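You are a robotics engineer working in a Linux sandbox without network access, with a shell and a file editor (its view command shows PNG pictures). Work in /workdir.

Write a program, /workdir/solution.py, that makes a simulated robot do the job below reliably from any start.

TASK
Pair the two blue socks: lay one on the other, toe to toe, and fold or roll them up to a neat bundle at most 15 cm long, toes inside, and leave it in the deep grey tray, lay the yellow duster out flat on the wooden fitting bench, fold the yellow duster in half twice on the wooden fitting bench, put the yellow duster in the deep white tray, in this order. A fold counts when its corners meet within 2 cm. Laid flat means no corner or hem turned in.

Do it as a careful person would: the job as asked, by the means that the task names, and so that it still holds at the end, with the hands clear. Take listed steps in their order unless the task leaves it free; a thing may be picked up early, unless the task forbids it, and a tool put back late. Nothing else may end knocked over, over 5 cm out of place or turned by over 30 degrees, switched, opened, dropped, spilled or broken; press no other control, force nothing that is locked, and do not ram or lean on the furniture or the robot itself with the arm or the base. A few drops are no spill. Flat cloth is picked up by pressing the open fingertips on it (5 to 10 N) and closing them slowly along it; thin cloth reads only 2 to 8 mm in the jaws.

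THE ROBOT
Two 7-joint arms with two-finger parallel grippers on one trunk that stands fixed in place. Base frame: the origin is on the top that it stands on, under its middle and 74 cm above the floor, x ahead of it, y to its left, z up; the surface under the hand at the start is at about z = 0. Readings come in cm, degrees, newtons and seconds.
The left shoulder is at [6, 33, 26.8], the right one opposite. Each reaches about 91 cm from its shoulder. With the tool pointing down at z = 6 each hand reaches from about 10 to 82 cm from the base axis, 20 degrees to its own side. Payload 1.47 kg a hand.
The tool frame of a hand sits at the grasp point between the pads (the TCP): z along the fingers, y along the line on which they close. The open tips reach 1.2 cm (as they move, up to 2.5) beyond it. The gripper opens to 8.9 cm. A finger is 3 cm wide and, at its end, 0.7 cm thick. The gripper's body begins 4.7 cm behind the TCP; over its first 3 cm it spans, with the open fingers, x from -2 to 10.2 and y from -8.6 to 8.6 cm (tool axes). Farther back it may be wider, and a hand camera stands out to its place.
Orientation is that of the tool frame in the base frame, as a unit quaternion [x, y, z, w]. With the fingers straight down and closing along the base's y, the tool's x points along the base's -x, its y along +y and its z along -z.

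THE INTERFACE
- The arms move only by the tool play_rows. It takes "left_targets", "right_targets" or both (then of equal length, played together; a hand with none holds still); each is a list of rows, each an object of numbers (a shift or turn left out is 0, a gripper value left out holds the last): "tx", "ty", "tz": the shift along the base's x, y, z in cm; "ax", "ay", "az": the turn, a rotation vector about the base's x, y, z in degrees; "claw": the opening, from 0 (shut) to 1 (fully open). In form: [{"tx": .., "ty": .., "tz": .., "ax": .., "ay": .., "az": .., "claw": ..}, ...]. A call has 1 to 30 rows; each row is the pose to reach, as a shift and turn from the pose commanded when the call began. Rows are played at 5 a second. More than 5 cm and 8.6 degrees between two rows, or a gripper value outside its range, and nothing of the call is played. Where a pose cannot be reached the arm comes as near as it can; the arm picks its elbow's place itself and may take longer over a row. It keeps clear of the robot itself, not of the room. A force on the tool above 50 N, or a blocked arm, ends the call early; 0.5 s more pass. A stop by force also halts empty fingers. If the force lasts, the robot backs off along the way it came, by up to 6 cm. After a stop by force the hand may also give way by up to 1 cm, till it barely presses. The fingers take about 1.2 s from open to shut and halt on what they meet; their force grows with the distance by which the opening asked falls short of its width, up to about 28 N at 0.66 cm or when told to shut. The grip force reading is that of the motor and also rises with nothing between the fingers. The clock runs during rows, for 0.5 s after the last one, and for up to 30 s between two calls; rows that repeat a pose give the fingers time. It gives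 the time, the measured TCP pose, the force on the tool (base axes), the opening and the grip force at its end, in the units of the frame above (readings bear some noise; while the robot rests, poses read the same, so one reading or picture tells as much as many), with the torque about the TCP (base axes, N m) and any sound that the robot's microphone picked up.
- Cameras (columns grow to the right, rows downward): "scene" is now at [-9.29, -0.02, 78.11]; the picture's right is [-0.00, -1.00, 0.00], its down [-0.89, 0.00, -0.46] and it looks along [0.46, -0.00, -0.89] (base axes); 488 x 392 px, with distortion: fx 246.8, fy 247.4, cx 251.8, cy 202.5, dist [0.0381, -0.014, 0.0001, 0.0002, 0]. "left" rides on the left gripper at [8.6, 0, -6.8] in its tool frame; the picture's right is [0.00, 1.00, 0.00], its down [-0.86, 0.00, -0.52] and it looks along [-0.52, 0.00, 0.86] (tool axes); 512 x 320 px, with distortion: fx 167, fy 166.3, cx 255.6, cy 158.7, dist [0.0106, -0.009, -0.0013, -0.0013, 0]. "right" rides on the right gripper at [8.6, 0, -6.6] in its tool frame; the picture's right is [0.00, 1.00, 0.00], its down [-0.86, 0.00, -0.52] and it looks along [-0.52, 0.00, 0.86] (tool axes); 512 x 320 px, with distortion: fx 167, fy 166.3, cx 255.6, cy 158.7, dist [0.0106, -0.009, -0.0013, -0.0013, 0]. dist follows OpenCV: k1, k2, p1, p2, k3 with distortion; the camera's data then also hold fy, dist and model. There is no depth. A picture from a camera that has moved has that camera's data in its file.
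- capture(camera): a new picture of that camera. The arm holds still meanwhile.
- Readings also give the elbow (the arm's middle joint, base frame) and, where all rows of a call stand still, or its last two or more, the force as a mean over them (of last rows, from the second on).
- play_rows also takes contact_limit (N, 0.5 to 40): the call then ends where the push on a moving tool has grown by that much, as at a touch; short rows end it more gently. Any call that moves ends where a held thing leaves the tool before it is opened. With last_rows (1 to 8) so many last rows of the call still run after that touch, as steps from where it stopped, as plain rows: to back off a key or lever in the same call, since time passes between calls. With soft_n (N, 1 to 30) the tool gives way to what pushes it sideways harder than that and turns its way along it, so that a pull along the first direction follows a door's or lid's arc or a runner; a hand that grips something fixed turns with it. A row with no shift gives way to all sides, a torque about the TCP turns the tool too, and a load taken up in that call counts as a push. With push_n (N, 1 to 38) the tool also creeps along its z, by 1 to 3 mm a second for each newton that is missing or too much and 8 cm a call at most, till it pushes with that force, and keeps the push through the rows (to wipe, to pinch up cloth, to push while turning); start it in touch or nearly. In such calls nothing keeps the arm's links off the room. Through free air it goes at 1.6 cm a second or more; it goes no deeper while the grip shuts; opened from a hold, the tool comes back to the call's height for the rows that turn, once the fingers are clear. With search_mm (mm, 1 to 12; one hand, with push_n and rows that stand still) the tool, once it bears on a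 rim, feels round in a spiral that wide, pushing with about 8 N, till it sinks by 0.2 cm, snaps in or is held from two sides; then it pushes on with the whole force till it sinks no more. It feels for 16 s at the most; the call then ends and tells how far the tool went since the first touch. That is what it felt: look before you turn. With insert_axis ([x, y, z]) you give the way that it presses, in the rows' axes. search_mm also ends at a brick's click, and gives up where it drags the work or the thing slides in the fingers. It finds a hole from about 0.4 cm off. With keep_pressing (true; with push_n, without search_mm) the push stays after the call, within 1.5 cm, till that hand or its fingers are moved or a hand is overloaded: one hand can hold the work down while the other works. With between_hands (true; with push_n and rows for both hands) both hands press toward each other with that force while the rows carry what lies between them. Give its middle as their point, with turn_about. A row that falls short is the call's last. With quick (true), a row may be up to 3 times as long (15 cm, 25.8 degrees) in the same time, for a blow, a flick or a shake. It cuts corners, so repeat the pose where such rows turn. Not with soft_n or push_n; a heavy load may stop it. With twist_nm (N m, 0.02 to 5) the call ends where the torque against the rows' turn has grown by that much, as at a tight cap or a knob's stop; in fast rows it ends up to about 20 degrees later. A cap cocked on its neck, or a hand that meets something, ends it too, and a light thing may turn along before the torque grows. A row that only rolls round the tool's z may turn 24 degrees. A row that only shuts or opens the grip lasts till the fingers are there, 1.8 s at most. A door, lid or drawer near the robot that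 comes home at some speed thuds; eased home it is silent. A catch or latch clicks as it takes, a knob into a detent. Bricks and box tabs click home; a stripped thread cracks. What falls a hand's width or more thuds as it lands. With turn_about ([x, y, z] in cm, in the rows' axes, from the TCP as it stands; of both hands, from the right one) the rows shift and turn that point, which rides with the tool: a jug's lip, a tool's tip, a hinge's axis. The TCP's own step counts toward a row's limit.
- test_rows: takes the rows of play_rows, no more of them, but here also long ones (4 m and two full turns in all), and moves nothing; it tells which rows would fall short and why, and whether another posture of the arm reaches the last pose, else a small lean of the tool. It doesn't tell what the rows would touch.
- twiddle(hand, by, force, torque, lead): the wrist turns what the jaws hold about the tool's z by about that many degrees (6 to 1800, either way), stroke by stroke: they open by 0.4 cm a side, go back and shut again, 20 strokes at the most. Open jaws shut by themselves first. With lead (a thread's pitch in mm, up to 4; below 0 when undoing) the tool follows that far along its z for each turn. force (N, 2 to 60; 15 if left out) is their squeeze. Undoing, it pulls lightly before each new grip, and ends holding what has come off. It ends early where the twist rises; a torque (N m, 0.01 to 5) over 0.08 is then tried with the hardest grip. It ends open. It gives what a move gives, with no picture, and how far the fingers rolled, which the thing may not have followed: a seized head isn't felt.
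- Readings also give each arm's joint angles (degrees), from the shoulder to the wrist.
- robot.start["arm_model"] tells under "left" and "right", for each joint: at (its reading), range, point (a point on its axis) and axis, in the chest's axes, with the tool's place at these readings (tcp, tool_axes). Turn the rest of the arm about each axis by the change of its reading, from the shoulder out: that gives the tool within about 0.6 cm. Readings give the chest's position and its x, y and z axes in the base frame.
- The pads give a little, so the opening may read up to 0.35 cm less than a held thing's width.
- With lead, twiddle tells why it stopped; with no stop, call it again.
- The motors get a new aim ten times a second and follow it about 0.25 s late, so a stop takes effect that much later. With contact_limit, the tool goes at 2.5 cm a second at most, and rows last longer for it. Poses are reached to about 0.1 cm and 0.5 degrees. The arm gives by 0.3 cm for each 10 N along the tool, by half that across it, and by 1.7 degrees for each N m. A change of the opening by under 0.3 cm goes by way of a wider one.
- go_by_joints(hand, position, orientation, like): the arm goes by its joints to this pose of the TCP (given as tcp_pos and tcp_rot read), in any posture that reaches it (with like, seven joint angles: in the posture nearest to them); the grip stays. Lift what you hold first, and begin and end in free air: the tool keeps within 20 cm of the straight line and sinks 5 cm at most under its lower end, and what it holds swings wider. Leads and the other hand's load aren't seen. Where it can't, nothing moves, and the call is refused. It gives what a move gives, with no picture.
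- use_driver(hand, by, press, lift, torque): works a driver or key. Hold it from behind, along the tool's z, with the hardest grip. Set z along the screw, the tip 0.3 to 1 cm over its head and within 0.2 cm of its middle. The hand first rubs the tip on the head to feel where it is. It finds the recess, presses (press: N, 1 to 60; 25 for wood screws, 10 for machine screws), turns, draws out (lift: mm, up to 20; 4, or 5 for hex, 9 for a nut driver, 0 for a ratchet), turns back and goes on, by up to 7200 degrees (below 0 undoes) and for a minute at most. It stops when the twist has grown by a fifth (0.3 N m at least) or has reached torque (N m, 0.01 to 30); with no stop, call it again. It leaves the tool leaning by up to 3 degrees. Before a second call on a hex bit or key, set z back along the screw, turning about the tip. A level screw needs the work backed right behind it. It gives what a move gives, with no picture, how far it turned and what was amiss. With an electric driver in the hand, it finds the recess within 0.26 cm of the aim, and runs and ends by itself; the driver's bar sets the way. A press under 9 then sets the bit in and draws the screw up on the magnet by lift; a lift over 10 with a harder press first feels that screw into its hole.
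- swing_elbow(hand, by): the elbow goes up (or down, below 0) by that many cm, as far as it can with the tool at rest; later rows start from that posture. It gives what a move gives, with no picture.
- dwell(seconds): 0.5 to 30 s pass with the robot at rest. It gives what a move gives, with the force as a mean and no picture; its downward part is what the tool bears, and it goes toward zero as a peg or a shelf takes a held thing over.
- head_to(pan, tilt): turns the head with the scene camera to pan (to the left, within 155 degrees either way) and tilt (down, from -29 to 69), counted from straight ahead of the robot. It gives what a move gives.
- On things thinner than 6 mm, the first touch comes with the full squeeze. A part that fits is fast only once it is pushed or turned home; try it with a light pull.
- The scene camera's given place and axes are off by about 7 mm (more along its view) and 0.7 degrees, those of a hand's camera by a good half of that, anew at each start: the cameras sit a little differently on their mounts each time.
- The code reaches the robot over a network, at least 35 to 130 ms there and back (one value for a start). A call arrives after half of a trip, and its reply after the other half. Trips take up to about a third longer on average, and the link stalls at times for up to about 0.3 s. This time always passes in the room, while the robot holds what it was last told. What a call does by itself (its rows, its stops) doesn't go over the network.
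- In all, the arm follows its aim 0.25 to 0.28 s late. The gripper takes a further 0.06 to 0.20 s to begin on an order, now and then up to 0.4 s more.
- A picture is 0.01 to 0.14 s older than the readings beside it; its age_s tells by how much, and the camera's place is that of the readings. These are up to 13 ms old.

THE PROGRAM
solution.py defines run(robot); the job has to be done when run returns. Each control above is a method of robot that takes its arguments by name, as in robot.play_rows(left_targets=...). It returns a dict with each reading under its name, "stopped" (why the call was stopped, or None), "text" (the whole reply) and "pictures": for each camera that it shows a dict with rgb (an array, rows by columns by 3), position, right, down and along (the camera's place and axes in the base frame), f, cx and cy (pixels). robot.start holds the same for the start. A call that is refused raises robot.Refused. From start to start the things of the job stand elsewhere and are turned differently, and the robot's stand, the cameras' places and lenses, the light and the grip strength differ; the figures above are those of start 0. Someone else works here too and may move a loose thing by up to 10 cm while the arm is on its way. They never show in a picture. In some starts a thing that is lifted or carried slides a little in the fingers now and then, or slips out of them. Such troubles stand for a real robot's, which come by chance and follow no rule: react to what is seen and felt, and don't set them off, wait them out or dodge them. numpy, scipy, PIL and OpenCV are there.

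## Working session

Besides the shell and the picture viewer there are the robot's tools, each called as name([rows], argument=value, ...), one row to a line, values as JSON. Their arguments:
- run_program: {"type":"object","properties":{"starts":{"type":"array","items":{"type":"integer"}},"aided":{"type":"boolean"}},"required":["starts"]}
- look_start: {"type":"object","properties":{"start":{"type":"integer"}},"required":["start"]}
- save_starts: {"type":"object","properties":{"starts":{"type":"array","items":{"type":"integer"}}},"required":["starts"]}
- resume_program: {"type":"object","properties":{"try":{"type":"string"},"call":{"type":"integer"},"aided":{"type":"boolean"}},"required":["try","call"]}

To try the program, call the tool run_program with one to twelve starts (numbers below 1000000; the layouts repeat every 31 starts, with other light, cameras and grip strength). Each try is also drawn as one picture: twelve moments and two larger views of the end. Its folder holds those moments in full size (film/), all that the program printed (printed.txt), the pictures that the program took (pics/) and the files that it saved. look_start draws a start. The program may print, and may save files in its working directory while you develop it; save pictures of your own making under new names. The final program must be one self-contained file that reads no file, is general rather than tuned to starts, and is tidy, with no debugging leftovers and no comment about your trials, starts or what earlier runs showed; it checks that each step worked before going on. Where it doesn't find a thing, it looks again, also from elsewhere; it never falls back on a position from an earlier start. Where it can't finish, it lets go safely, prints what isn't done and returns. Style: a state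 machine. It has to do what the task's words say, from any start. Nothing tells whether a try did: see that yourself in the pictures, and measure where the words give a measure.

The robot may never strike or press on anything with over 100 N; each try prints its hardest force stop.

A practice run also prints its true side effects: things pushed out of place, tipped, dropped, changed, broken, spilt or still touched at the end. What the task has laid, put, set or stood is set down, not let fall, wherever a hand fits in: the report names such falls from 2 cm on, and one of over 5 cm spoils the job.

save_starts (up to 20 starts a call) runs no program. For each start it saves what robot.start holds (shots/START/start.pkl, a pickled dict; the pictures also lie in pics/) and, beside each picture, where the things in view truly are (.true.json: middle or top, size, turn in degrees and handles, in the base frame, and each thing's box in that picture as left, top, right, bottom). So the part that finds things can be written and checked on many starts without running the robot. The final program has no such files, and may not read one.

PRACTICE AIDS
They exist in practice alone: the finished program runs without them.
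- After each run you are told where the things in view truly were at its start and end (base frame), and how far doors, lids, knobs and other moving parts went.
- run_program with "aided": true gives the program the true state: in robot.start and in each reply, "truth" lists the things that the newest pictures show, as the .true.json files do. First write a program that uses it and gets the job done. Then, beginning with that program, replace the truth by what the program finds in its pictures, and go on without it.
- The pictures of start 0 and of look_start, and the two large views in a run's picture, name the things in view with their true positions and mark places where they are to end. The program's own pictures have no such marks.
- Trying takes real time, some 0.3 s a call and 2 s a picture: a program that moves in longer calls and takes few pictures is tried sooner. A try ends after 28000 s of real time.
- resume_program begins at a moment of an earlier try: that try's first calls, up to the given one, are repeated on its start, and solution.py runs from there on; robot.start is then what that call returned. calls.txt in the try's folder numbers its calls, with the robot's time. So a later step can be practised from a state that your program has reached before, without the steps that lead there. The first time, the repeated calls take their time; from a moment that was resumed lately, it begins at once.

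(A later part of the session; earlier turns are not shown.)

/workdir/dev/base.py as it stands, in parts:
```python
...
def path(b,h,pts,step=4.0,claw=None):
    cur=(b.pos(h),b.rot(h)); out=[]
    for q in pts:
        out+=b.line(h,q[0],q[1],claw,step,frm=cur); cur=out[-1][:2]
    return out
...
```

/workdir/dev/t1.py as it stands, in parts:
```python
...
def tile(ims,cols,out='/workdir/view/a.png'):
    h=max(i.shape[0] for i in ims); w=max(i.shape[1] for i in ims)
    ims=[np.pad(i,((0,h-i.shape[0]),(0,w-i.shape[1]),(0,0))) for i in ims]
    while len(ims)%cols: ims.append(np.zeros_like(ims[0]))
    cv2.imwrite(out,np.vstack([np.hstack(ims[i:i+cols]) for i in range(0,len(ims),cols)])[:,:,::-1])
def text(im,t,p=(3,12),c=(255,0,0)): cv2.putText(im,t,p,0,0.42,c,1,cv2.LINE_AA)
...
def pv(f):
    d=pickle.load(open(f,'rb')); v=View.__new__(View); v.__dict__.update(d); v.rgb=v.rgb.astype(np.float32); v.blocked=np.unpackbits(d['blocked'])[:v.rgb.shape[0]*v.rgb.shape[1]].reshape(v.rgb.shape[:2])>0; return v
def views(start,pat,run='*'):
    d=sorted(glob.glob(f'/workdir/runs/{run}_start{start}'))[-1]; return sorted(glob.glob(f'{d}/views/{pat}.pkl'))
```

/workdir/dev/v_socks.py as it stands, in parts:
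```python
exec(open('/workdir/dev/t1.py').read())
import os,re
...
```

run_program(starts=[0,1,2,3,5,7,9,14,16,19,24,30], aided=true)

```text
start 0: the program ran to its end; ended at 349 s after 184 calls; force stops 0; side effects: none; picture: runs/026_start0/film.png
truly, at the start (base frame, cm): blue sock middle [40.0, 58.6, 0.3], its own corners (two of the hem, then the upper outer ends) [[21.9, 63.0, 0.6], [39.4, 50.2, 0.2], [59.4, 60.1, 0.3], [55.7, 66.7, 0.6]], the middle of its top edge [37.2, 59.8, 0.2], 100% lying open; blue sock middle [40.0, 46.9, 0.3], its own corners (two of the hem, then the upper outer ends) [[21.9, 51.3, 0.6], [39.4, 38.5, 0.2], [59.4, 48.4, 0.3], [55.7, 55.0, 0.6]], the middle of its top edge [37.2, 48.1, 0.2], 100% lying open; yellow duster middle [56.2, 32.4, 1.9], its own corners [[65.4, 38.7, 1.5], [64.7, 28.0, 0.3], [45.4, 26.5, 0.5], [60.3, 42.5, 1.5]], 30% lying open; wooden fitting bench top [34.5, -0.5, 0.0], turned -90.0 degrees; deep white tray top [25.5, 9.8, 0.4], turned -34.0 degrees; deep white tray middle [25.5, 9.8, 2.3], turned -34.0 degrees; deep grey tray middle [7.2, 54.9, 2.3], turned -92.0 degrees
truly, at the end (base frame, cm): deep grey tray top [5.5, 55.1, 0.4], turned -91.0 degrees; blue sock middle [3.9, 54.2, 2.2], its own corners (two of the hem, then the upper outer ends) [[0.9, 55.7, 2.2], [3.8, 59.4, 3.0], [-2.8, 53.4, 2.8], [-0.9, 52.2, 1.2]], the middle of its top edge [4.4, 51.0, 3.6], 31% lying open; blue sock middle [3.9, 55.6, 2.1], its own corners (two of the hem, then the upper outer ends) [[2.5, 54.9, 2.2], [3.6, 61.0, 3.6], [-3.5, 58.2, 1.3], [-3.6, 52.3, 1.4]], the middle of its top edge [2.3, 52.2, 4.1], 38% lying open; yellow duster middle [24.7, 10.8, 2.0], its own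 corners [[26.8, 1.4, 1.5], [25.6, 2.1, 1.2], [23.6, 2.3, 0.7], [26.5, 1.9, 2.6]], 25% lying open; wooden fitting bench top [34.5, -0.5, 0.0], turned -90.0 degrees; deep white tray top [25.5, 9.8, 0.4], turned -34.0 degrees; deep grey tray middle [5.5, 55.1, 2.3], turned -91.0 degrees; deep white tray middle [25.5, 9.8, 2.3], turned -34.0 degrees

start 1: the program ran to its end; ended at 59 s after 34 calls; force stops 0; side effects: none; picture: runs/026_start1/film.png
truly, at the start (base frame, cm): deep grey tray top [11.0, 69.5, 0.4], turned -88.0 degrees; blue sock middle [40.0, 78.6, 0.3], its own corners (two of the hem, then the upper outer ends) [[21.9, 83.0, 0.6], [39.4, 70.2, 0.2], [59.4, 80.1, 0.3], [55.7, 86.7, 0.6]], the middle of its top edge [37.2, 79.8, 0.2], 100% lying open; blue sock middle [40.0, 66.9, 0.3], its own corners (two of the hem, then the upper outer ends) [[21.9, 71.3, 0.6], [39.4, 58.5, 0.2], [59.4, 68.4, 0.3], [55.7, 75.0, 0.6]], the middle of its top edge [37.2, 68.1, 0.2], 100% lying open; yellow duster middle [56.2, 52.4, 1.9], its own corners [[65.4, 58.7, 1.5], [64.7, 48.0, 0.3], [45.4, 46.5, 0.5], [60.3, 62.5, 1.5]], 30% lying open; wooden fitting bench top [34.5, 19.5, 0.0], turned -90.0 degrees; deep white tray top [30.2, 33.6, 0.4], turned 82.0 degrees; deep white tray middle [30.2, 33.6, 2.3], turned 82.0 degrees
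truly, at the end (base frame, cm): deep grey tray top [11.0, 69.5, 0.4], turned -88.0 degrees; blue sock middle [40.0, 78.6, 0.3], its own corners (two of the hem, then the upper outer ends) [[21.9, 83.0, 0.5], [39.4, 70.2, 0.1], [59.4, 80.1, 0.2], [55.7, 86.7, 0.6]], the middle of its top edge [37.2, 79.8, 0.2], 100% lying open; blue sock middle [47.1, 67.4, 0.3], its own corners (two of the hem, then the upper outer ends) [[29.2, 72.4, 0.5], [46.2, 59.2, 0.1], [66.2, 68.5, 0.2], [62.7, 74.5, 0.4]], the middle of its top edge [44.4, 68.8, 0.3], 100% lying open; yellow duster middle [56.2, 52.4, 1.9], its own corners [[65.4, 58.7, 1.5], [64.7, 48.0, 0.3], [45.4, 46.5, 0.5], [60.3, 62.5, 1.5]], 30% lying open; wooden fitting bench top [34.5, 19.5, 0.0], turned -90.0 degrees; deep white tray top [30.2, 33.6, 0.4], turned 82.0 degrees; deep grey tray middle [11.0, 69.5, 2.3], turned -88.0 degrees; deep white tray middle [30.2, 33.6, 2.3], turned 82.0 degrees
EXC ValueError('not enough values to unpack (expected 2, got 1)')

start 2: the program ran to its end; ended at 51 s after 32 calls; force stops 0; side effects: none; picture: runs/026_start2/film.png
truly, at the start (base frame, cm): deep grey tray top [1.9, 79.2, 0.4], turned -87.0 degrees; blue sock middle [34.9, 83.7, 0.3], its own corners (two of the hem, then the upper outer ends) [[16.9, 88.0, 0.6], [34.3, 75.2, 0.2], [54.4, 85.1, 0.3], [50.6, 91.7, 0.6]], the middle of its top edge [32.2, 84.8, 0.2], 100% lying open; blue sock middle [35.0, 72.0, 0.3], its own corners (two of the hem, then the upper outer ends) [[16.9, 76.3, 0.6], [34.3, 63.5, 0.2], [54.4, 73.4, 0.3], [50.6, 80.0, 0.6]], the middle of its top edge [32.2, 73.1, 0.2], 100% lying open; yellow duster middle [51.2, 57.5, 1.9], its own corners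 [[60.4, 63.7, 1.5], [59.6, 53.0, 0.3], [40.4, 51.5, 0.5], [55.3, 67.5, 1.5]], 30% lying open; wooden fitting bench top [29.5, 24.5, 0.0], turned -90.0 degrees; deep white tray middle [6.8, 52.7, 2.3], turned 172.0 degrees
truly, at the end (base frame, cm): deep grey tray top [1.9, 79.2, 0.4], turned -87.0 degrees; blue sock middle [34.9, 83.7, 0.3], its own corners (two of the hem, then the upper outer ends) [[16.9, 88.0, 0.5], [34.3, 75.2, 0.2], [54.4, 85.1, 0.2], [50.6, 91.7, 0.6]], the middle of its top edge [32.2, 84.8, 0.2], 100% lying open; blue sock middle [38.3, 72.4, 0.3], its own corners (two of the hem, then the upper outer ends) [[20.4, 77.0, 0.5], [37.5, 64.0, 0.1], [57.0, 74.2, 0.2], [53.2, 80.1, 0.5]], the middle of its top edge [35.6, 73.6, 0.3], 100% lying open; yellow duster middle [51.2, 57.5, 1.9], its own corners [[60.4, 63.7, 1.5], [59.6, 53.0, 0.3], [40.4, 51.5, 0.5], [55.3, 67.5, 1.5]], 30% lying open; wooden fitting bench top [29.5, 24.5, 0.0], turned -90.0 degrees; deep white tray top [6.8, 52.7, 0.4], turned 172.0 degrees
EXC ValueError('not enough values to unpack (expected 2, got 1)')

start 3: the program ran to its end; ended at 60 s after 36 calls; force stops 0; side effects: none; picture: runs/026_start3/film.png
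truly, at the start (base frame, cm): deep grey tray top [37.1, 52.4, 0.4], turned -143.0 degrees; blue sock middle [62.7, 34.4, 0.3], its own corners (two of the hem, then the upper outer ends) [[53.0, 50.3, 0.6], [56.3, 28.9, 0.2], [77.5, 21.7, 0.3], [79.4, 29.0, 0.6]], the middle of its top edge [61.5, 37.2, 0.2], 100% lying open; blue sock middle [54.4, 26.1, 0.3], its own corners (two of the hem, then the upper outer ends) [[44.7, 42.0, 0.6], [48.0, 20.6, 0.2], [69.2, 13.4, 0.3], [71.2, 20.7, 0.6]], the middle of its top edge [53.2, 28.9, 0.2], 100% lying open; yellow duster middle [55.6, 4.4, 1.9], its own corners [[66.6, 2.3, 1.5], [58.5, -4.7, 0.3], [43.8, 7.8, 0.5], [65.6, 8.6, 1.5]], 30% lying open; wooden fitting bench top [17.0, -3.5, 0.0], turned -135.0 degrees; deep white tray top [16.0, 11.4, 0.4], turned 52.0 degrees; deep grey tray middle [37.1, 52.4, 2.3], turned -143.0 degrees
truly, at the end (base frame, cm): deep grey tray top [37.1, 52.4, 0.4], turned -143.0 degrees; blue sock middle [62.7, 34.4, 0.3], its own corners (two of the hem, then the upper outer ends) [[53.0, 50.3, 0.6], [56.3, 28.9, 0.1], [77.5, 21.7, 0.2], [79.4, 29.0, 0.6]], the middle of its top edge [61.5, 37.1, 0.3], 100% lying open; blue sock middle [58.4, 22.9, 0.3], its own corners (two of the hem, then the upper outer ends) [[49.0, 39.0, 0.5], [52.0, 17.7, 0.1], [72.9, 10.3, 0.2], [74.6, 17.1, 0.3]], the middle of its top edge [57.4, 25.8, 0.3], 100% lying open; yellow duster middle [55.6, 4.4, 1.9], its own corners [[66.6, 2.3, 1.5], [58.5, -4.7, 0.3], [43.8, 7.8, 0.5], [65.6, 8.6, 1.5]], 30% lying open; wooden fitting bench top [17.0, -3.5, 0.0], turned -135.0 degrees; deep white tray top [16.0, 11.4, 0.4], turned 52.0 degrees; deep white tray middle [16.0, 11.4, 2.3], turned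 52.0 degrees
EXC ValueError('not enough values to unpack (expected 2, got 1)')

start 5: the program ran to its end; ended at 57 s after 33 calls; force stops 0; side effects: none; picture: runs/026_start5/film.png
truly, at the start (base frame, cm): deep grey tray top [45.9, 58.1, 0.4], turned -135.0 degrees; blue sock middle [73.3, 45.0, 0.3], its own corners (two of the hem, then the upper outer ends) [[63.6, 60.9, 0.6], [66.9, 39.5, 0.2], [88.1, 32.3, 0.3], [90.0, 39.6, 0.6]], the middle of its top edge [72.1, 47.8, 0.2], 100% lying open; blue sock middle [65.0, 36.7, 0.3], its own corners (two of the hem, then the upper outer ends) [[55.3, 52.6, 0.6], [58.6, 31.2, 0.2], [79.8, 24.0, 0.3], [81.8, 31.3, 0.6]], the middle of its top edge [63.8, 39.5, 0.2], 100% lying open; yellow duster middle [66.2, 15.0, 1.9], its own corners [[77.2, 12.9, 1.5], [69.1, 5.9, 0.3], [54.4, 18.4, 0.5], [76.2, 19.2, 1.5]], 30% lying open; wooden fitting bench top [27.6, 7.1, 0.0], turned -135.0 degrees; deep white tray top [36.6, 14.0, 0.4], turned -48.0 degrees; deep grey tray middle [45.9, 58.1, 2.3], turned -135.0 degrees; deep white tray middle [36.6, 14.0, 2.3], turned -48.0 degrees
truly, at the end (base frame, cm): deep grey tray top [45.9, 58.1, 0.4], turned -135.0 degrees; blue sock middle [73.3, 45.0, 0.3], its own corners (two of the hem, then the upper outer ends) [[63.6, 60.9, 0.5], [66.9, 39.5, 0.1], [88.1, 32.3, 0.2], [90.0, 39.6, 0.6]], the middle of its top edge [72.1, 47.8, 0.2], 100% lying open; blue sock middle [71.4, 31.5, 0.3], its own corners (two of the hem, then the upper outer ends) [[62.1, 47.4, 0.6], [65.0, 26.1, 0.1], [86.0, 19.3, 0.2], [87.5, 26.2, 0.5]], the middle of its top edge [70.5, 34.2, 0.3], 100% lying open; yellow duster middle [66.2, 15.0, 1.9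], its own corners [[77.2, 12.9, 1.5], [69.1, 5.9, 0.3], [54.4, 18.4, 0.5], [76.2, 19.2, 1.5]], 30% lying open; wooden fitting bench top [27.6, 7.1, 0.0], turned -135.0 degrees; deep white tray top [36.6, 14.0, 0.4], turned -48.0 degrees; deep white tray middle [36.6, 14.0, 2.3], turned -48.0 degrees
EXC ValueError('not enough values to unpack (expected 2, got 1)')

start 7: the program ran to its end; ended at 58 s after 30 calls; force stops 0; side effects: none; picture: runs/026_start7/film.png
truly, at the start (base frame, cm): blue sock middle [40.0, 58.6, 0.3], its own corners (two of the hem, then the upper outer ends) [[21.9, 63.0, 0.6], [39.4, 50.2, 0.2], [59.4, 60.1, 0.3], [55.7, 66.7, 0.6]], the middle of its top edge [37.2, 59.8, 0.2], 100% lying open; blue sock middle [40.0, 46.9, 0.3], its own corners (two of the hem, then the upper outer ends) [[21.9, 51.3, 0.6], [39.4, 38.5, 0.2], [59.4, 48.4, 0.3], [55.7, 55.0, 0.6]], the middle of its top edge [37.2, 48.1, 0.2], 100% lying open; yellow duster middle [56.2, 32.4, 1.9], its own corners [[65.4, 38.7, 1.5], [64.7, 28.0, 0.3], [45.4, 26.5, 0.5], [60.3, 42.5, 1.5]], 30% lying open; wooden fitting bench top [34.5, -0.5, 0.0], turned -90.0 degrees; deep white tray top [16.5, 13.0, 0.4], turned 88.0 degrees; deep grey tray middle [11.6, 51.8, 2.3], turned -89.0 degrees; deep white tray middle [16.5, 13.0, 2.3], turned 88.0 degrees
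truly, at the end (base frame, cm): deep grey tray top [11.6, 51.8, 0.4], turned -89.0 degrees; blue sock middle [40.0, 58.6, 0.3], its own corners (two of the hem, then the upper outer ends) [[21.9, 62.9, 0.5], [39.5, 50.3, 0.1], [59.4, 60.1, 0.2], [55.7, 66.7, 0.6]], the middle of its top edge [37.2, 59.8, 0.2], 100% lying open; blue sock middle [49.2, 47.4, 0.3], its own corners (two of the hem, then the upper outer ends) [[31.0, 50.8, 0.5], [49.0, 39.1, 0.1], [68.2, 49.6, 0.2], [64.8, 55.4, 0.4]], the middle of its top edge [46.5, 48.6, 0.3], 100% lying open; yellow duster middle [56.2, 32.4, 1.9], its own corners [[65.4, 38.7, 1.5], [64.7, 28.0, 0.3], [45.4, 26.5, 0.5], [60.3, 42.5, 1.5]], 30% lying open; wooden fitting bench top [34.5, -0.5, 0.0], turned -90.0 degrees; deep white tray top [16.5, 13.0, 0.4], turned 88.0 degrees; deep grey tray middle [11.6, 51.8, 2.3], turned -89.0 degrees
EXC ValueError('not enough values to unpack (expected 2, got 1)')

start 9: the program ran to its end; ended at 49 s after 29 calls; force stops 0; side effects: none; picture: runs/026_start9/film.png
truly, at the start (base frame, cm): blue sock middle [40.0, 58.7, 0.3], its own corners (two of the hem, then the upper outer ends) [[21.9, 63.0, 0.6], [39.3, 50.2, 0.2], [59.4, 60.1, 0.3], [55.6, 66.7, 0.6]], the middle of its top edge [37.2, 59.8, 0.2], 100% lying open; blue sock middle [40.0, 47.0, 0.3], its own corners (two of the hem, then the upper outer ends) [[21.9, 51.3, 0.6], [39.3, 38.5, 0.2], [59.4, 48.4, 0.3], [55.6, 55.0, 0.6]], the middle of its top edge [37.2, 48.1, 0.2], 100% lying open; yellow duster middle [56.2, 32.5, 1.9], its own corners [[65.4, 38.7, 1.5], [64.6, 28.0, 0.3], [45.4, 26.5, 0.5], [60.3, 42.5, 1.5]], 30% lying open; wooden fitting bench top [34.5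, -0.5, 0.0], turned -90.0 degrees; deep white tray top [24.0, 18.1, 0.4], turned -77.0 degrees; deep white tray middle [24.0, 18.1, 2.3], turned -77.0 degrees; deep grey tray middle [8.5, 52.5, 2.3], turned -78.0 degrees
truly, at the end (base frame, cm): deep grey tray top [8.5, 52.5, 0.4], turned -78.0 degrees; blue sock middle [40.0, 58.7, 0.3], its own corners (two of the hem, then the upper outer ends) [[21.9, 63.0, 0.5], [39.4, 50.2, 0.1], [59.4, 60.1, 0.2], [55.6, 66.7, 0.6]], the middle of its top edge [37.2, 59.8, 0.2], 100% lying open; blue sock middle [47.1, 47.5, 0.3], its own corners (two of the hem, then the upper outer ends) [[29.0, 51.8, 0.5], [46.6, 39.3, 0.1], [66.2, 48.8, 0.5], [62.7, 54.8, 0.5]], the middle of its top edge [44.3, 48.9, 0.3], 100% lying open; yellow duster middle [56.2, 32.5, 1.9], its own corners [[65.4, 38.7, 1.5], [64.6, 28.0, 0.3], [45.4, 26.5, 0.5], [60.3, 42.5, 1.5]], 30% lying open; wooden fitting bench top [34.5, -0.5, 0.0], turned -90.0 degrees; deep white tray top [24.0, 18.1, 0.4], turned -77.0 degrees
EXC ValueError('not enough values to unpack (expected 2, got 1)')

start 14: the program ran to its end; ended at 50 s after 32 calls; force stops 0; side effects: none; picture: runs/026_start14/film.png
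truly, at the start (base frame, cm): blue sock middle [40.0, 78.6, 0.3], its own corners (two of the hem, then the upper outer ends) [[21.9, 83.0, 0.6], [39.4, 70.2, 0.2], [59.4, 80.1, 0.3], [55.7, 86.7, 0.6]], the middle of its top edge [37.2, 79.8, 0.2], 100% lying open; blue sock middle [40.0, 66.9, 0.3], its own corners (two of the hem, then the upper outer ends) [[21.9, 71.3, 0.6], [39.4, 58.5, 0.2], [59.4, 68.4, 0.3], [55.7, 75.0, 0.6]], the middle of its top edge [37.2, 68.1, 0.2], 100% lying open; yellow duster middle [56.2, 52.4, 1.9], its own corners [[65.4, 58.7, 1.5], [64.7, 48.0, 0.3], [45.4, 46.5, 0.5], [60.3, 62.5, 1.5]], 30% lying open; wooden fitting bench top [34.5, 19.5, 0.0], turned -90.0 degrees; deep white tray top [26.2, 43.5, 0.4], turned -78.0 degrees; deep white tray middle [26.2, 43.5, 2.3], turned -78.0 degrees
truly, at the end (base frame, cm): deep grey tray top [8.4, 72.0, 0.4], turned -92.0 degrees; blue sock middle [40.0, 78.6, 0.3], its own corners (two of the hem, then the upper outer ends) [[21.9, 83.0, 0.5], [39.4, 70.2, 0.1], [59.4, 80.1, 0.2], [55.7, 86.7, 0.6]], the middle of its top edge [37.2, 79.8, 0.3], 100% lying open; blue sock middle [45.0, 67.5, 0.3], its own corners (two of the hem, then the upper outer ends) [[27.0, 72.3, 0.5], [44.1, 59.2, 0.1], [64.1, 68.8, 0.2], [60.4, 74.7, 0.4]], the middle of its top edge [42.3, 68.8, 0.3], 100% lying open; yellow duster middle [56.2, 52.4, 1.9], its own corners [[65.4, 58.7, 1.5], [64.7, 48.0, 0.3], [45.4, 46.5, 0.5], [60.3, 62.5, 1.5]], 30% lying open; wooden fitting bench top [34.5, 19.5, 0.0], turned -90.0 degrees; deep white tray top [26.2, 43.5, 0.4], turned -78.0 degrees; deep white tray middle [26.2, 43.5, 2.3], turned -78.0 degrees; deep grey tray middle [8.4, 72.0, 2.3],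 turned -92.0 degrees
EXC ValueError('not enough values to unpack (expected 2, got 1)')

start 16: the program ran to its end; ended at 53 s after 31 calls; force stops 0; side effects: none; picture: runs/026_start16/film.png
truly, at the start (base frame, cm): deep grey tray top [6.1, 78.9, 0.4], turned -87.0 degrees; blue sock middle [34.9, 83.7, 0.3], its own corners (two of the hem, then the upper outer ends) [[16.9, 88.0, 0.6], [34.3, 75.2, 0.2], [54.4, 85.1, 0.3], [50.6, 91.7, 0.6]], the middle of its top edge [32.2, 84.8, 0.2], 100% lying open; blue sock middle [35.0, 72.0, 0.3], its own corners (two of the hem, then the upper outer ends) [[16.9, 76.3, 0.6], [34.3, 63.5, 0.2], [54.4, 73.4, 0.3], [50.6, 80.0, 0.6]], the middle of its top edge [32.2, 73.1, 0.2], 100% lying open; yellow duster middle [51.2, 57.5, 1.9], its own corners [[60.4, 63.7, 1.5], [59.6, 53.0, 0.3], [40.4, 51.5, 0.5], [55.3, 67.5, 1.5]], 30% lying open; wooden fitting bench top [29.5, 24.5, 0.0], turned -90.0 degrees; deep white tray top [4.6, 53.2, 0.4], turned 82.0 degrees
truly, at the end (base frame, cm): deep grey tray top [6.1, 78.9, 0.4], turned -87.0 degrees; blue sock middle [34.9, 83.7, 0.3], its own corners (two of the hem, then the upper outer ends) [[16.8, 88.0, 0.5], [34.3, 75.2, 0.1], [54.4, 85.1, 0.2], [50.6, 91.7, 0.6]], the middle of its top edge [32.2, 84.8, 0.2], 100% lying open; blue sock middle [43.3, 72.7, 0.3], its own corners (two of the hem, then the upper outer ends) [[25.4, 77.5, 0.6], [42.4, 64.4, 0.1], [62.2, 74.2, 0.2], [58.6, 79.9, 0.6]], the middle of its top edge [40.7, 74.0, 0.3], 100% lying open; yellow duster middle [51.2, 57.5, 1.9], its own corners [[60.4, 63.7, 1.5], [59.6, 53.0, 0.3], [40.4, 51.5, 0.5], [55.3, 67.5, 1.5]], 30% lying open; wooden fitting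 bench top [29.5, 24.5, 0.0], turned -90.0 degrees; deep white tray top [4.6, 53.2, 0.4], turned 82.0 degrees
EXC ValueError('not enough values to unpack (expected 2, got 1)')

start 19: the program ran to its end; ended at 55 s after 30 calls; force stops 0; side effects: none; picture: runs/026_start19/film.png
truly, at the start (base frame, cm): blue sock middle [40.0, 58.7, 0.3], its own corners (two of the hem, then the upper outer ends) [[21.9, 63.0, 0.6], [39.3, 50.2, 0.2], [59.4, 60.1, 0.3], [55.6, 66.7, 0.6]], the middle of its top edge [37.2, 59.8, 0.2], 100% lying open; blue sock middle [40.0, 47.0, 0.3], its own corners (two of the hem, then the upper outer ends) [[21.9, 51.3, 0.6], [39.3, 38.5, 0.2], [59.4, 48.4, 0.3], [55.6, 55.0, 0.6]], the middle of its top edge [37.2, 48.1, 0.2], 100% lying open; yellow duster middle [56.2, 32.5, 1.9], its own corners [[65.4, 38.7, 1.5], [64.6, 28.0, 0.3], [45.4, 26.5, 0.5], [60.3, 42.5, 1.5]], 30% lying open; wooden fitting bench top [34.5, -0.5, 0.0], turned -90.0 degrees; deep white tray top [30.3, 21.4, 0.4], turned -123.0 degrees; deep white tray middle [30.3, 21.4, 2.3], turned -123.0 degrees; deep grey tray middle [6.7, 53.6, 2.3], turned -86.0 degrees
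truly, at the end (base frame, cm): deep grey tray top [6.7, 53.6, 0.4], turned -86.0 degrees; blue sock middle [40.0, 58.7, 0.3], its own corners (two of the hem, then the upper outer ends) [[21.9, 63.0, 0.6], [39.3, 50.2, 0.3], [59.4, 60.1, 0.3], [55.6, 66.7, 0.6]], the middle of its top edge [37.2, 59.8, 0.2], 100% lying open; blue sock middle [43.8, 47.6, 0.3], its own corners (two of the hem, then the upper outer ends) [[25.6, 51.8, 0.5], [43.1, 39.3, 0.1], [63.0, 49.1, 0.4], [59.7, 54.7, 0.2]], the middle of its top edge [41.0, 48.9, 0.3], 100% lying open; yellow duster middle [56.2, 32.5, 1.9], its own corners [[65.4, 38.7, 1.5], [64.6, 28.0, 0.3], [45.4, 26.5, 0.5], [60.3, 42.5, 1.5]], 30% lying open; wooden fitting bench top [34.5, -0.5, 0.0], turned -90.0 degrees; deep white tray top [30.3, 21.4, 0.4], turned -123.0 degrees
EXC ValueError('not enough values to unpack (expected 2, got 1)')

start 24: the program ran to its end; ended at 50 s after 31 calls; force stops 0; side effects: none; picture: runs/026_start24/film.png
truly, at the start (base frame, cm): deep grey tray top [41.9, 58.9, 0.4], turned -132.0 degrees; blue sock middle [69.7, 41.5, 0.3], its own corners (two of the hem, then the upper outer ends) [[60.0, 57.3, 0.6], [63.3, 35.9, 0.2], [84.6, 28.7, 0.3], [86.5, 36.0, 0.6]], the middle of its top edge [68.6, 44.2, 0.2], 100% lying open; blue sock middle [61.5, 33.2, 0.3], its own corners (two of the hem, then the upper outer ends) [[51.8, 49.0, 0.6], [55.1, 27.7, 0.2], [76.3, 20.5, 0.3], [78.2, 27.8, 0.6]], the middle of its top edge [60.3, 35.9, 0.2], 100% lying open; yellow duster middle [62.7, 11.5, 1.9], its own corners [[73.6, 9.4, 1.5], [65.5, 2.4, 0.3], [50.8, 14.9, 0.5], [72.7, 15.6, 1.5]], 30% lying open; wooden fitting bench top [24.0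, 3.5, 0.0], turned -135.0 degrees; deep white tray top [25.4, 22.0, 0.4], turned -20.0 degrees; deep grey tray middle [41.9, 58.9, 2.3], turned -132.0 degrees; deep white tray middle [25.4, 22.0, 2.3], turned -20.0 degrees
truly, at the end (base frame, cm): deep grey tray top [41.9, 58.9, 0.4], turned -132.0 degrees; blue sock middle [69.7, 41.5, 0.3], its own corners (two of the hem, then the upper outer ends) [[60.0, 57.3, 0.6], [63.3, 35.9, 0.1], [84.6, 28.7, 0.2], [86.5, 36.0, 0.6]], the middle of its top edge [68.6, 44.2, 0.3], 100% lying open; blue sock middle [65.5, 29.9, 0.3], its own corners (two of the hem, then the upper outer ends) [[56.0, 45.9, 0.5], [59.1, 24.6, 0.1], [80.0, 17.5, 0.2], [81.6, 24.0, 0.4]], the middle of its top edge [64.5, 32.7, 0.3], 100% lying open; yellow duster middle [62.7, 11.5, 1.9], its own corners [[73.6, 9.4, 1.5], [65.5, 2.4, 0.3], [50.8, 14.9, 0.5], [72.7, 15.6, 1.5]], 30% lying open; wooden fitting bench top [24.0, 3.5, 0.0], turned -135.0 degrees; deep white tray top [25.4, 22.0, 0.4], turned -20.0 degrees; deep grey tray middle [41.9, 58.9, 2.3], turned -132.0 degrees
EXC ValueError('not enough values to unpack (expected 2, got 1)')

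start 30: the program ran to its end; ended at 54 s after 34 calls; force stops 0; side effects: none; picture: runs/026_start30/film.png
truly, at the start (base frame, cm): deep grey tray top [3.0, 64.0, 0.4], turned -98.0 degrees; blue sock middle [35.0, 73.7, 0.3], its own corners (two of the hem, then the upper outer ends) [[16.9, 78.0, 0.6], [34.3, 65.2, 0.2], [54.4, 75.1, 0.3], [50.6, 81.7, 0.6]], the middle of its top edge [32.2, 74.8, 0.2], 100% lying open; blue sock middle [35.0, 62.0, 0.3], its own corners (two of the hem, then the upper outer ends) [[16.9, 66.3, 0.6], [34.3, 53.5, 0.2], [54.4, 63.4, 0.3], [50.6, 70.0, 0.6]], the middle of its top edge [32.2, 63.1, 0.2], 100% lying open; yellow duster middle [51.2, 47.5, 1.9], its own corners [[60.4, 53.7, 1.5], [59.6, 43.0, 0.3], [40.4, 41.5, 0.5], [55.3, 57.5, 1.5]], 30% lying open; wooden fitting bench top [29.5, 14.5, 0.0], turned -90.0 degrees; deep white tray top [29.1, 25.0, 0.4], turned -172.0 degrees; deep white tray middle [29.1, 25.0, 2.3], turned -172.0 degrees
truly, at the end (base frame, cm): deep grey tray top [3.0, 64.0, 0.4], turned -98.0 degrees; blue sock middle [35.0, 73.7, 0.3], its own corners (two of the hem, then the upper outer ends) [[16.9, 78.0, 0.6], [34.3, 65.2, 0.1], [54.4, 75.1, 0.3], [50.6, 81.7, 0.6]], the middle of its top edge [32.2, 74.8, 0.3], 100% lying open; blue sock middle [39.2, 62.5, 0.3], its own corners (two of the hem, then the upper outer ends) [[21.2, 67.2, 0.5], [38.4, 54.1, 0.1], [58.2, 64.0, 0.2], [54.7, 69.7, 0.4]], the middle of its top edge [36.5, 63.7, 0.3], 100% lying open; yellow duster middle [51.2, 47.5, 1.9], its own corners [[60.4, 53.7, 1.5], [59.6, 43.0, 0.3], [40.4, 41.5, 0.5], [55.3, 57.5, 1.5]], 30% lying open; wooden fitting bench top [29.5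, 14.5, 0.0], turned -90.0 degrees; deep white tray top [29.1, 25.0, 0.4], turned -172.0 degrees; deep grey tray middle [3.0, 64.0, 2.3], turned -98.0 degrees; deep white tray middle [29.1, 25.0, 2.3], turned -172.0 degrees
EXC ValueError('not enough values to unpack (expected 2, got 1)')
```

```bash
cd /workdir; python dev/rep.py 026 0; ls runs/026_start0/views | tr '\n' ' '; cat > dev/v_peek.py <<'E'
exec(open('/workdir/dev/t1.py').read())
import os
# v_peek.py cols pattern starts...: the middle of the hand pictures taken during a step
cols=int(sys.argv[1]); ims=[]; skip=int(os.environ.get('SKIP',1))
for s in sys.argv[3:]:
    for p in sys.argv[2].split(','):
        for f in views(s,p,os.environ.get('R','*'))[skip:]:
            v=pv(f); im=np.clip(v.rgb[70:270,131:381]*float(os.environ.get('G',1)),0,255).astype(np.uint8).copy(); text(im,f'{s} {os.path.basename(f)[:-4]}'.replace('_left','').replace('_right','')); ims.append(im)
tile(ims,cols)
E
R=026 G=1.2 python dev/v_peek.py 5 '*fold_toes,*fold_heels,*stow_socks,*fold_in_quarter,*stow_duster' 0; cp view/a.png view/b.png; R=026 python dev/v_socks.py 4 '*inspect_socks2,*inspect_socks3,*inspect_socks4' 0; cp view/a.png view/c.png; K=yell R=026 python dev/v_socks.py 4 '*inspect_duster2,*inspect_duster3' 0; python -c "
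import cv2,numpy as np; a,c=cv2.imread('view/a.png'),cv2.imread('view/c.png'); cv2.imwrite('view/a.png',np.vstack([c,a]))"
```

```text
0 (L0,349.2s) TOES_ACROSS=0,TOES=(lean=35),HEELS=(bite=3,lean=0),BUNDLE=(bite=5),GRIP_SIDE=180,HALVED=(bite=5,lean=45,height=2.3,jaws=3.5,short=3.5,wipe=5),QUARTERED=(bite=5.5)
   | S1 341:36.9x14.8 toe(-0.8,0.5) cuff(1.7,-2.4) | S2 207:23.5x11.4 T(8.4,-2.2)(6.5,-0.8) | S3 126:12.7x11.9/15.3 T(5.3,-1.0)(4.2,-0.1) H(6.4,4.7) | S4 145:13.5x12.9/16.5 T(6.1,-0.2)(4.4,0.5) H(7.1,5.9) | D0 0.3 | D0 0.58 | D0 0.99 799:29.7x27.7 | D1 427:28.7x15.3 m0.8,1.3 | D2 226:15.6x15.4 m2.5 top3.5 | D3 210:15.6x15.1 m3.3 top4.8
002_scene_survey.pkl 004_scene_survey.pkl 006_scene_survey.pkl 013_left_survey.pkl 015_left_survey.pkl 017_left_inspect_socks0.pkl 019_left_inspect_socks0.pkl 022_left_stack_socks.pkl 032_left_inspect_socks0.pkl 035_left_stack_socks.pkl 046_left_inspect_socks1.pkl 049_left_fold_toes.pkl 053_left_fold_toes.pkl 055_left_fold_toes.pkl 057_left_fold_toes.pkl 061_left_inspect_socks2.pkl 064_left_fold_heels.pkl 068_left_fold_heels.pkl 070_left_fold_heels.pkl 072_left_fold_heels.pkl 076_left_inspect_socks3.pkl 079_left_stow_socks.pkl 083_left_stow_socks.pkl 086_left_stow_socks.pkl 088_left_stow_socks.pkl 090_left_stow_socks.pkl 092_left_stow_socks.pkl 097_left_inspect_socks4.pkl 100_left_inspect_duster0.pkl 103_left_drag_duster.pkl 112_left_inspect_duster0.pkl 116_left_spread_duster.pkl 117_right_spread_duster.pkl 131_left_inspect_duster0.pkl 135_left_fold_in_half.pkl 136_right_fold_in_half.pkl 147_left_inspect_duster1.pkl 152_right_fold_in_quarter.pkl 156_right_fold_in_quarter.pkl 158_right_fold_in_quarter.pkl 160_right_fold_in_quarter.pkl 165_right_inspect_duster2.pkl 168_right_stow_duster.pkl 172_right_stow_duster.pkl 175_right_stow_duster.pkl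 177_right_stow_duster.pkl 182_right_inspect_duster3.pkl 
```

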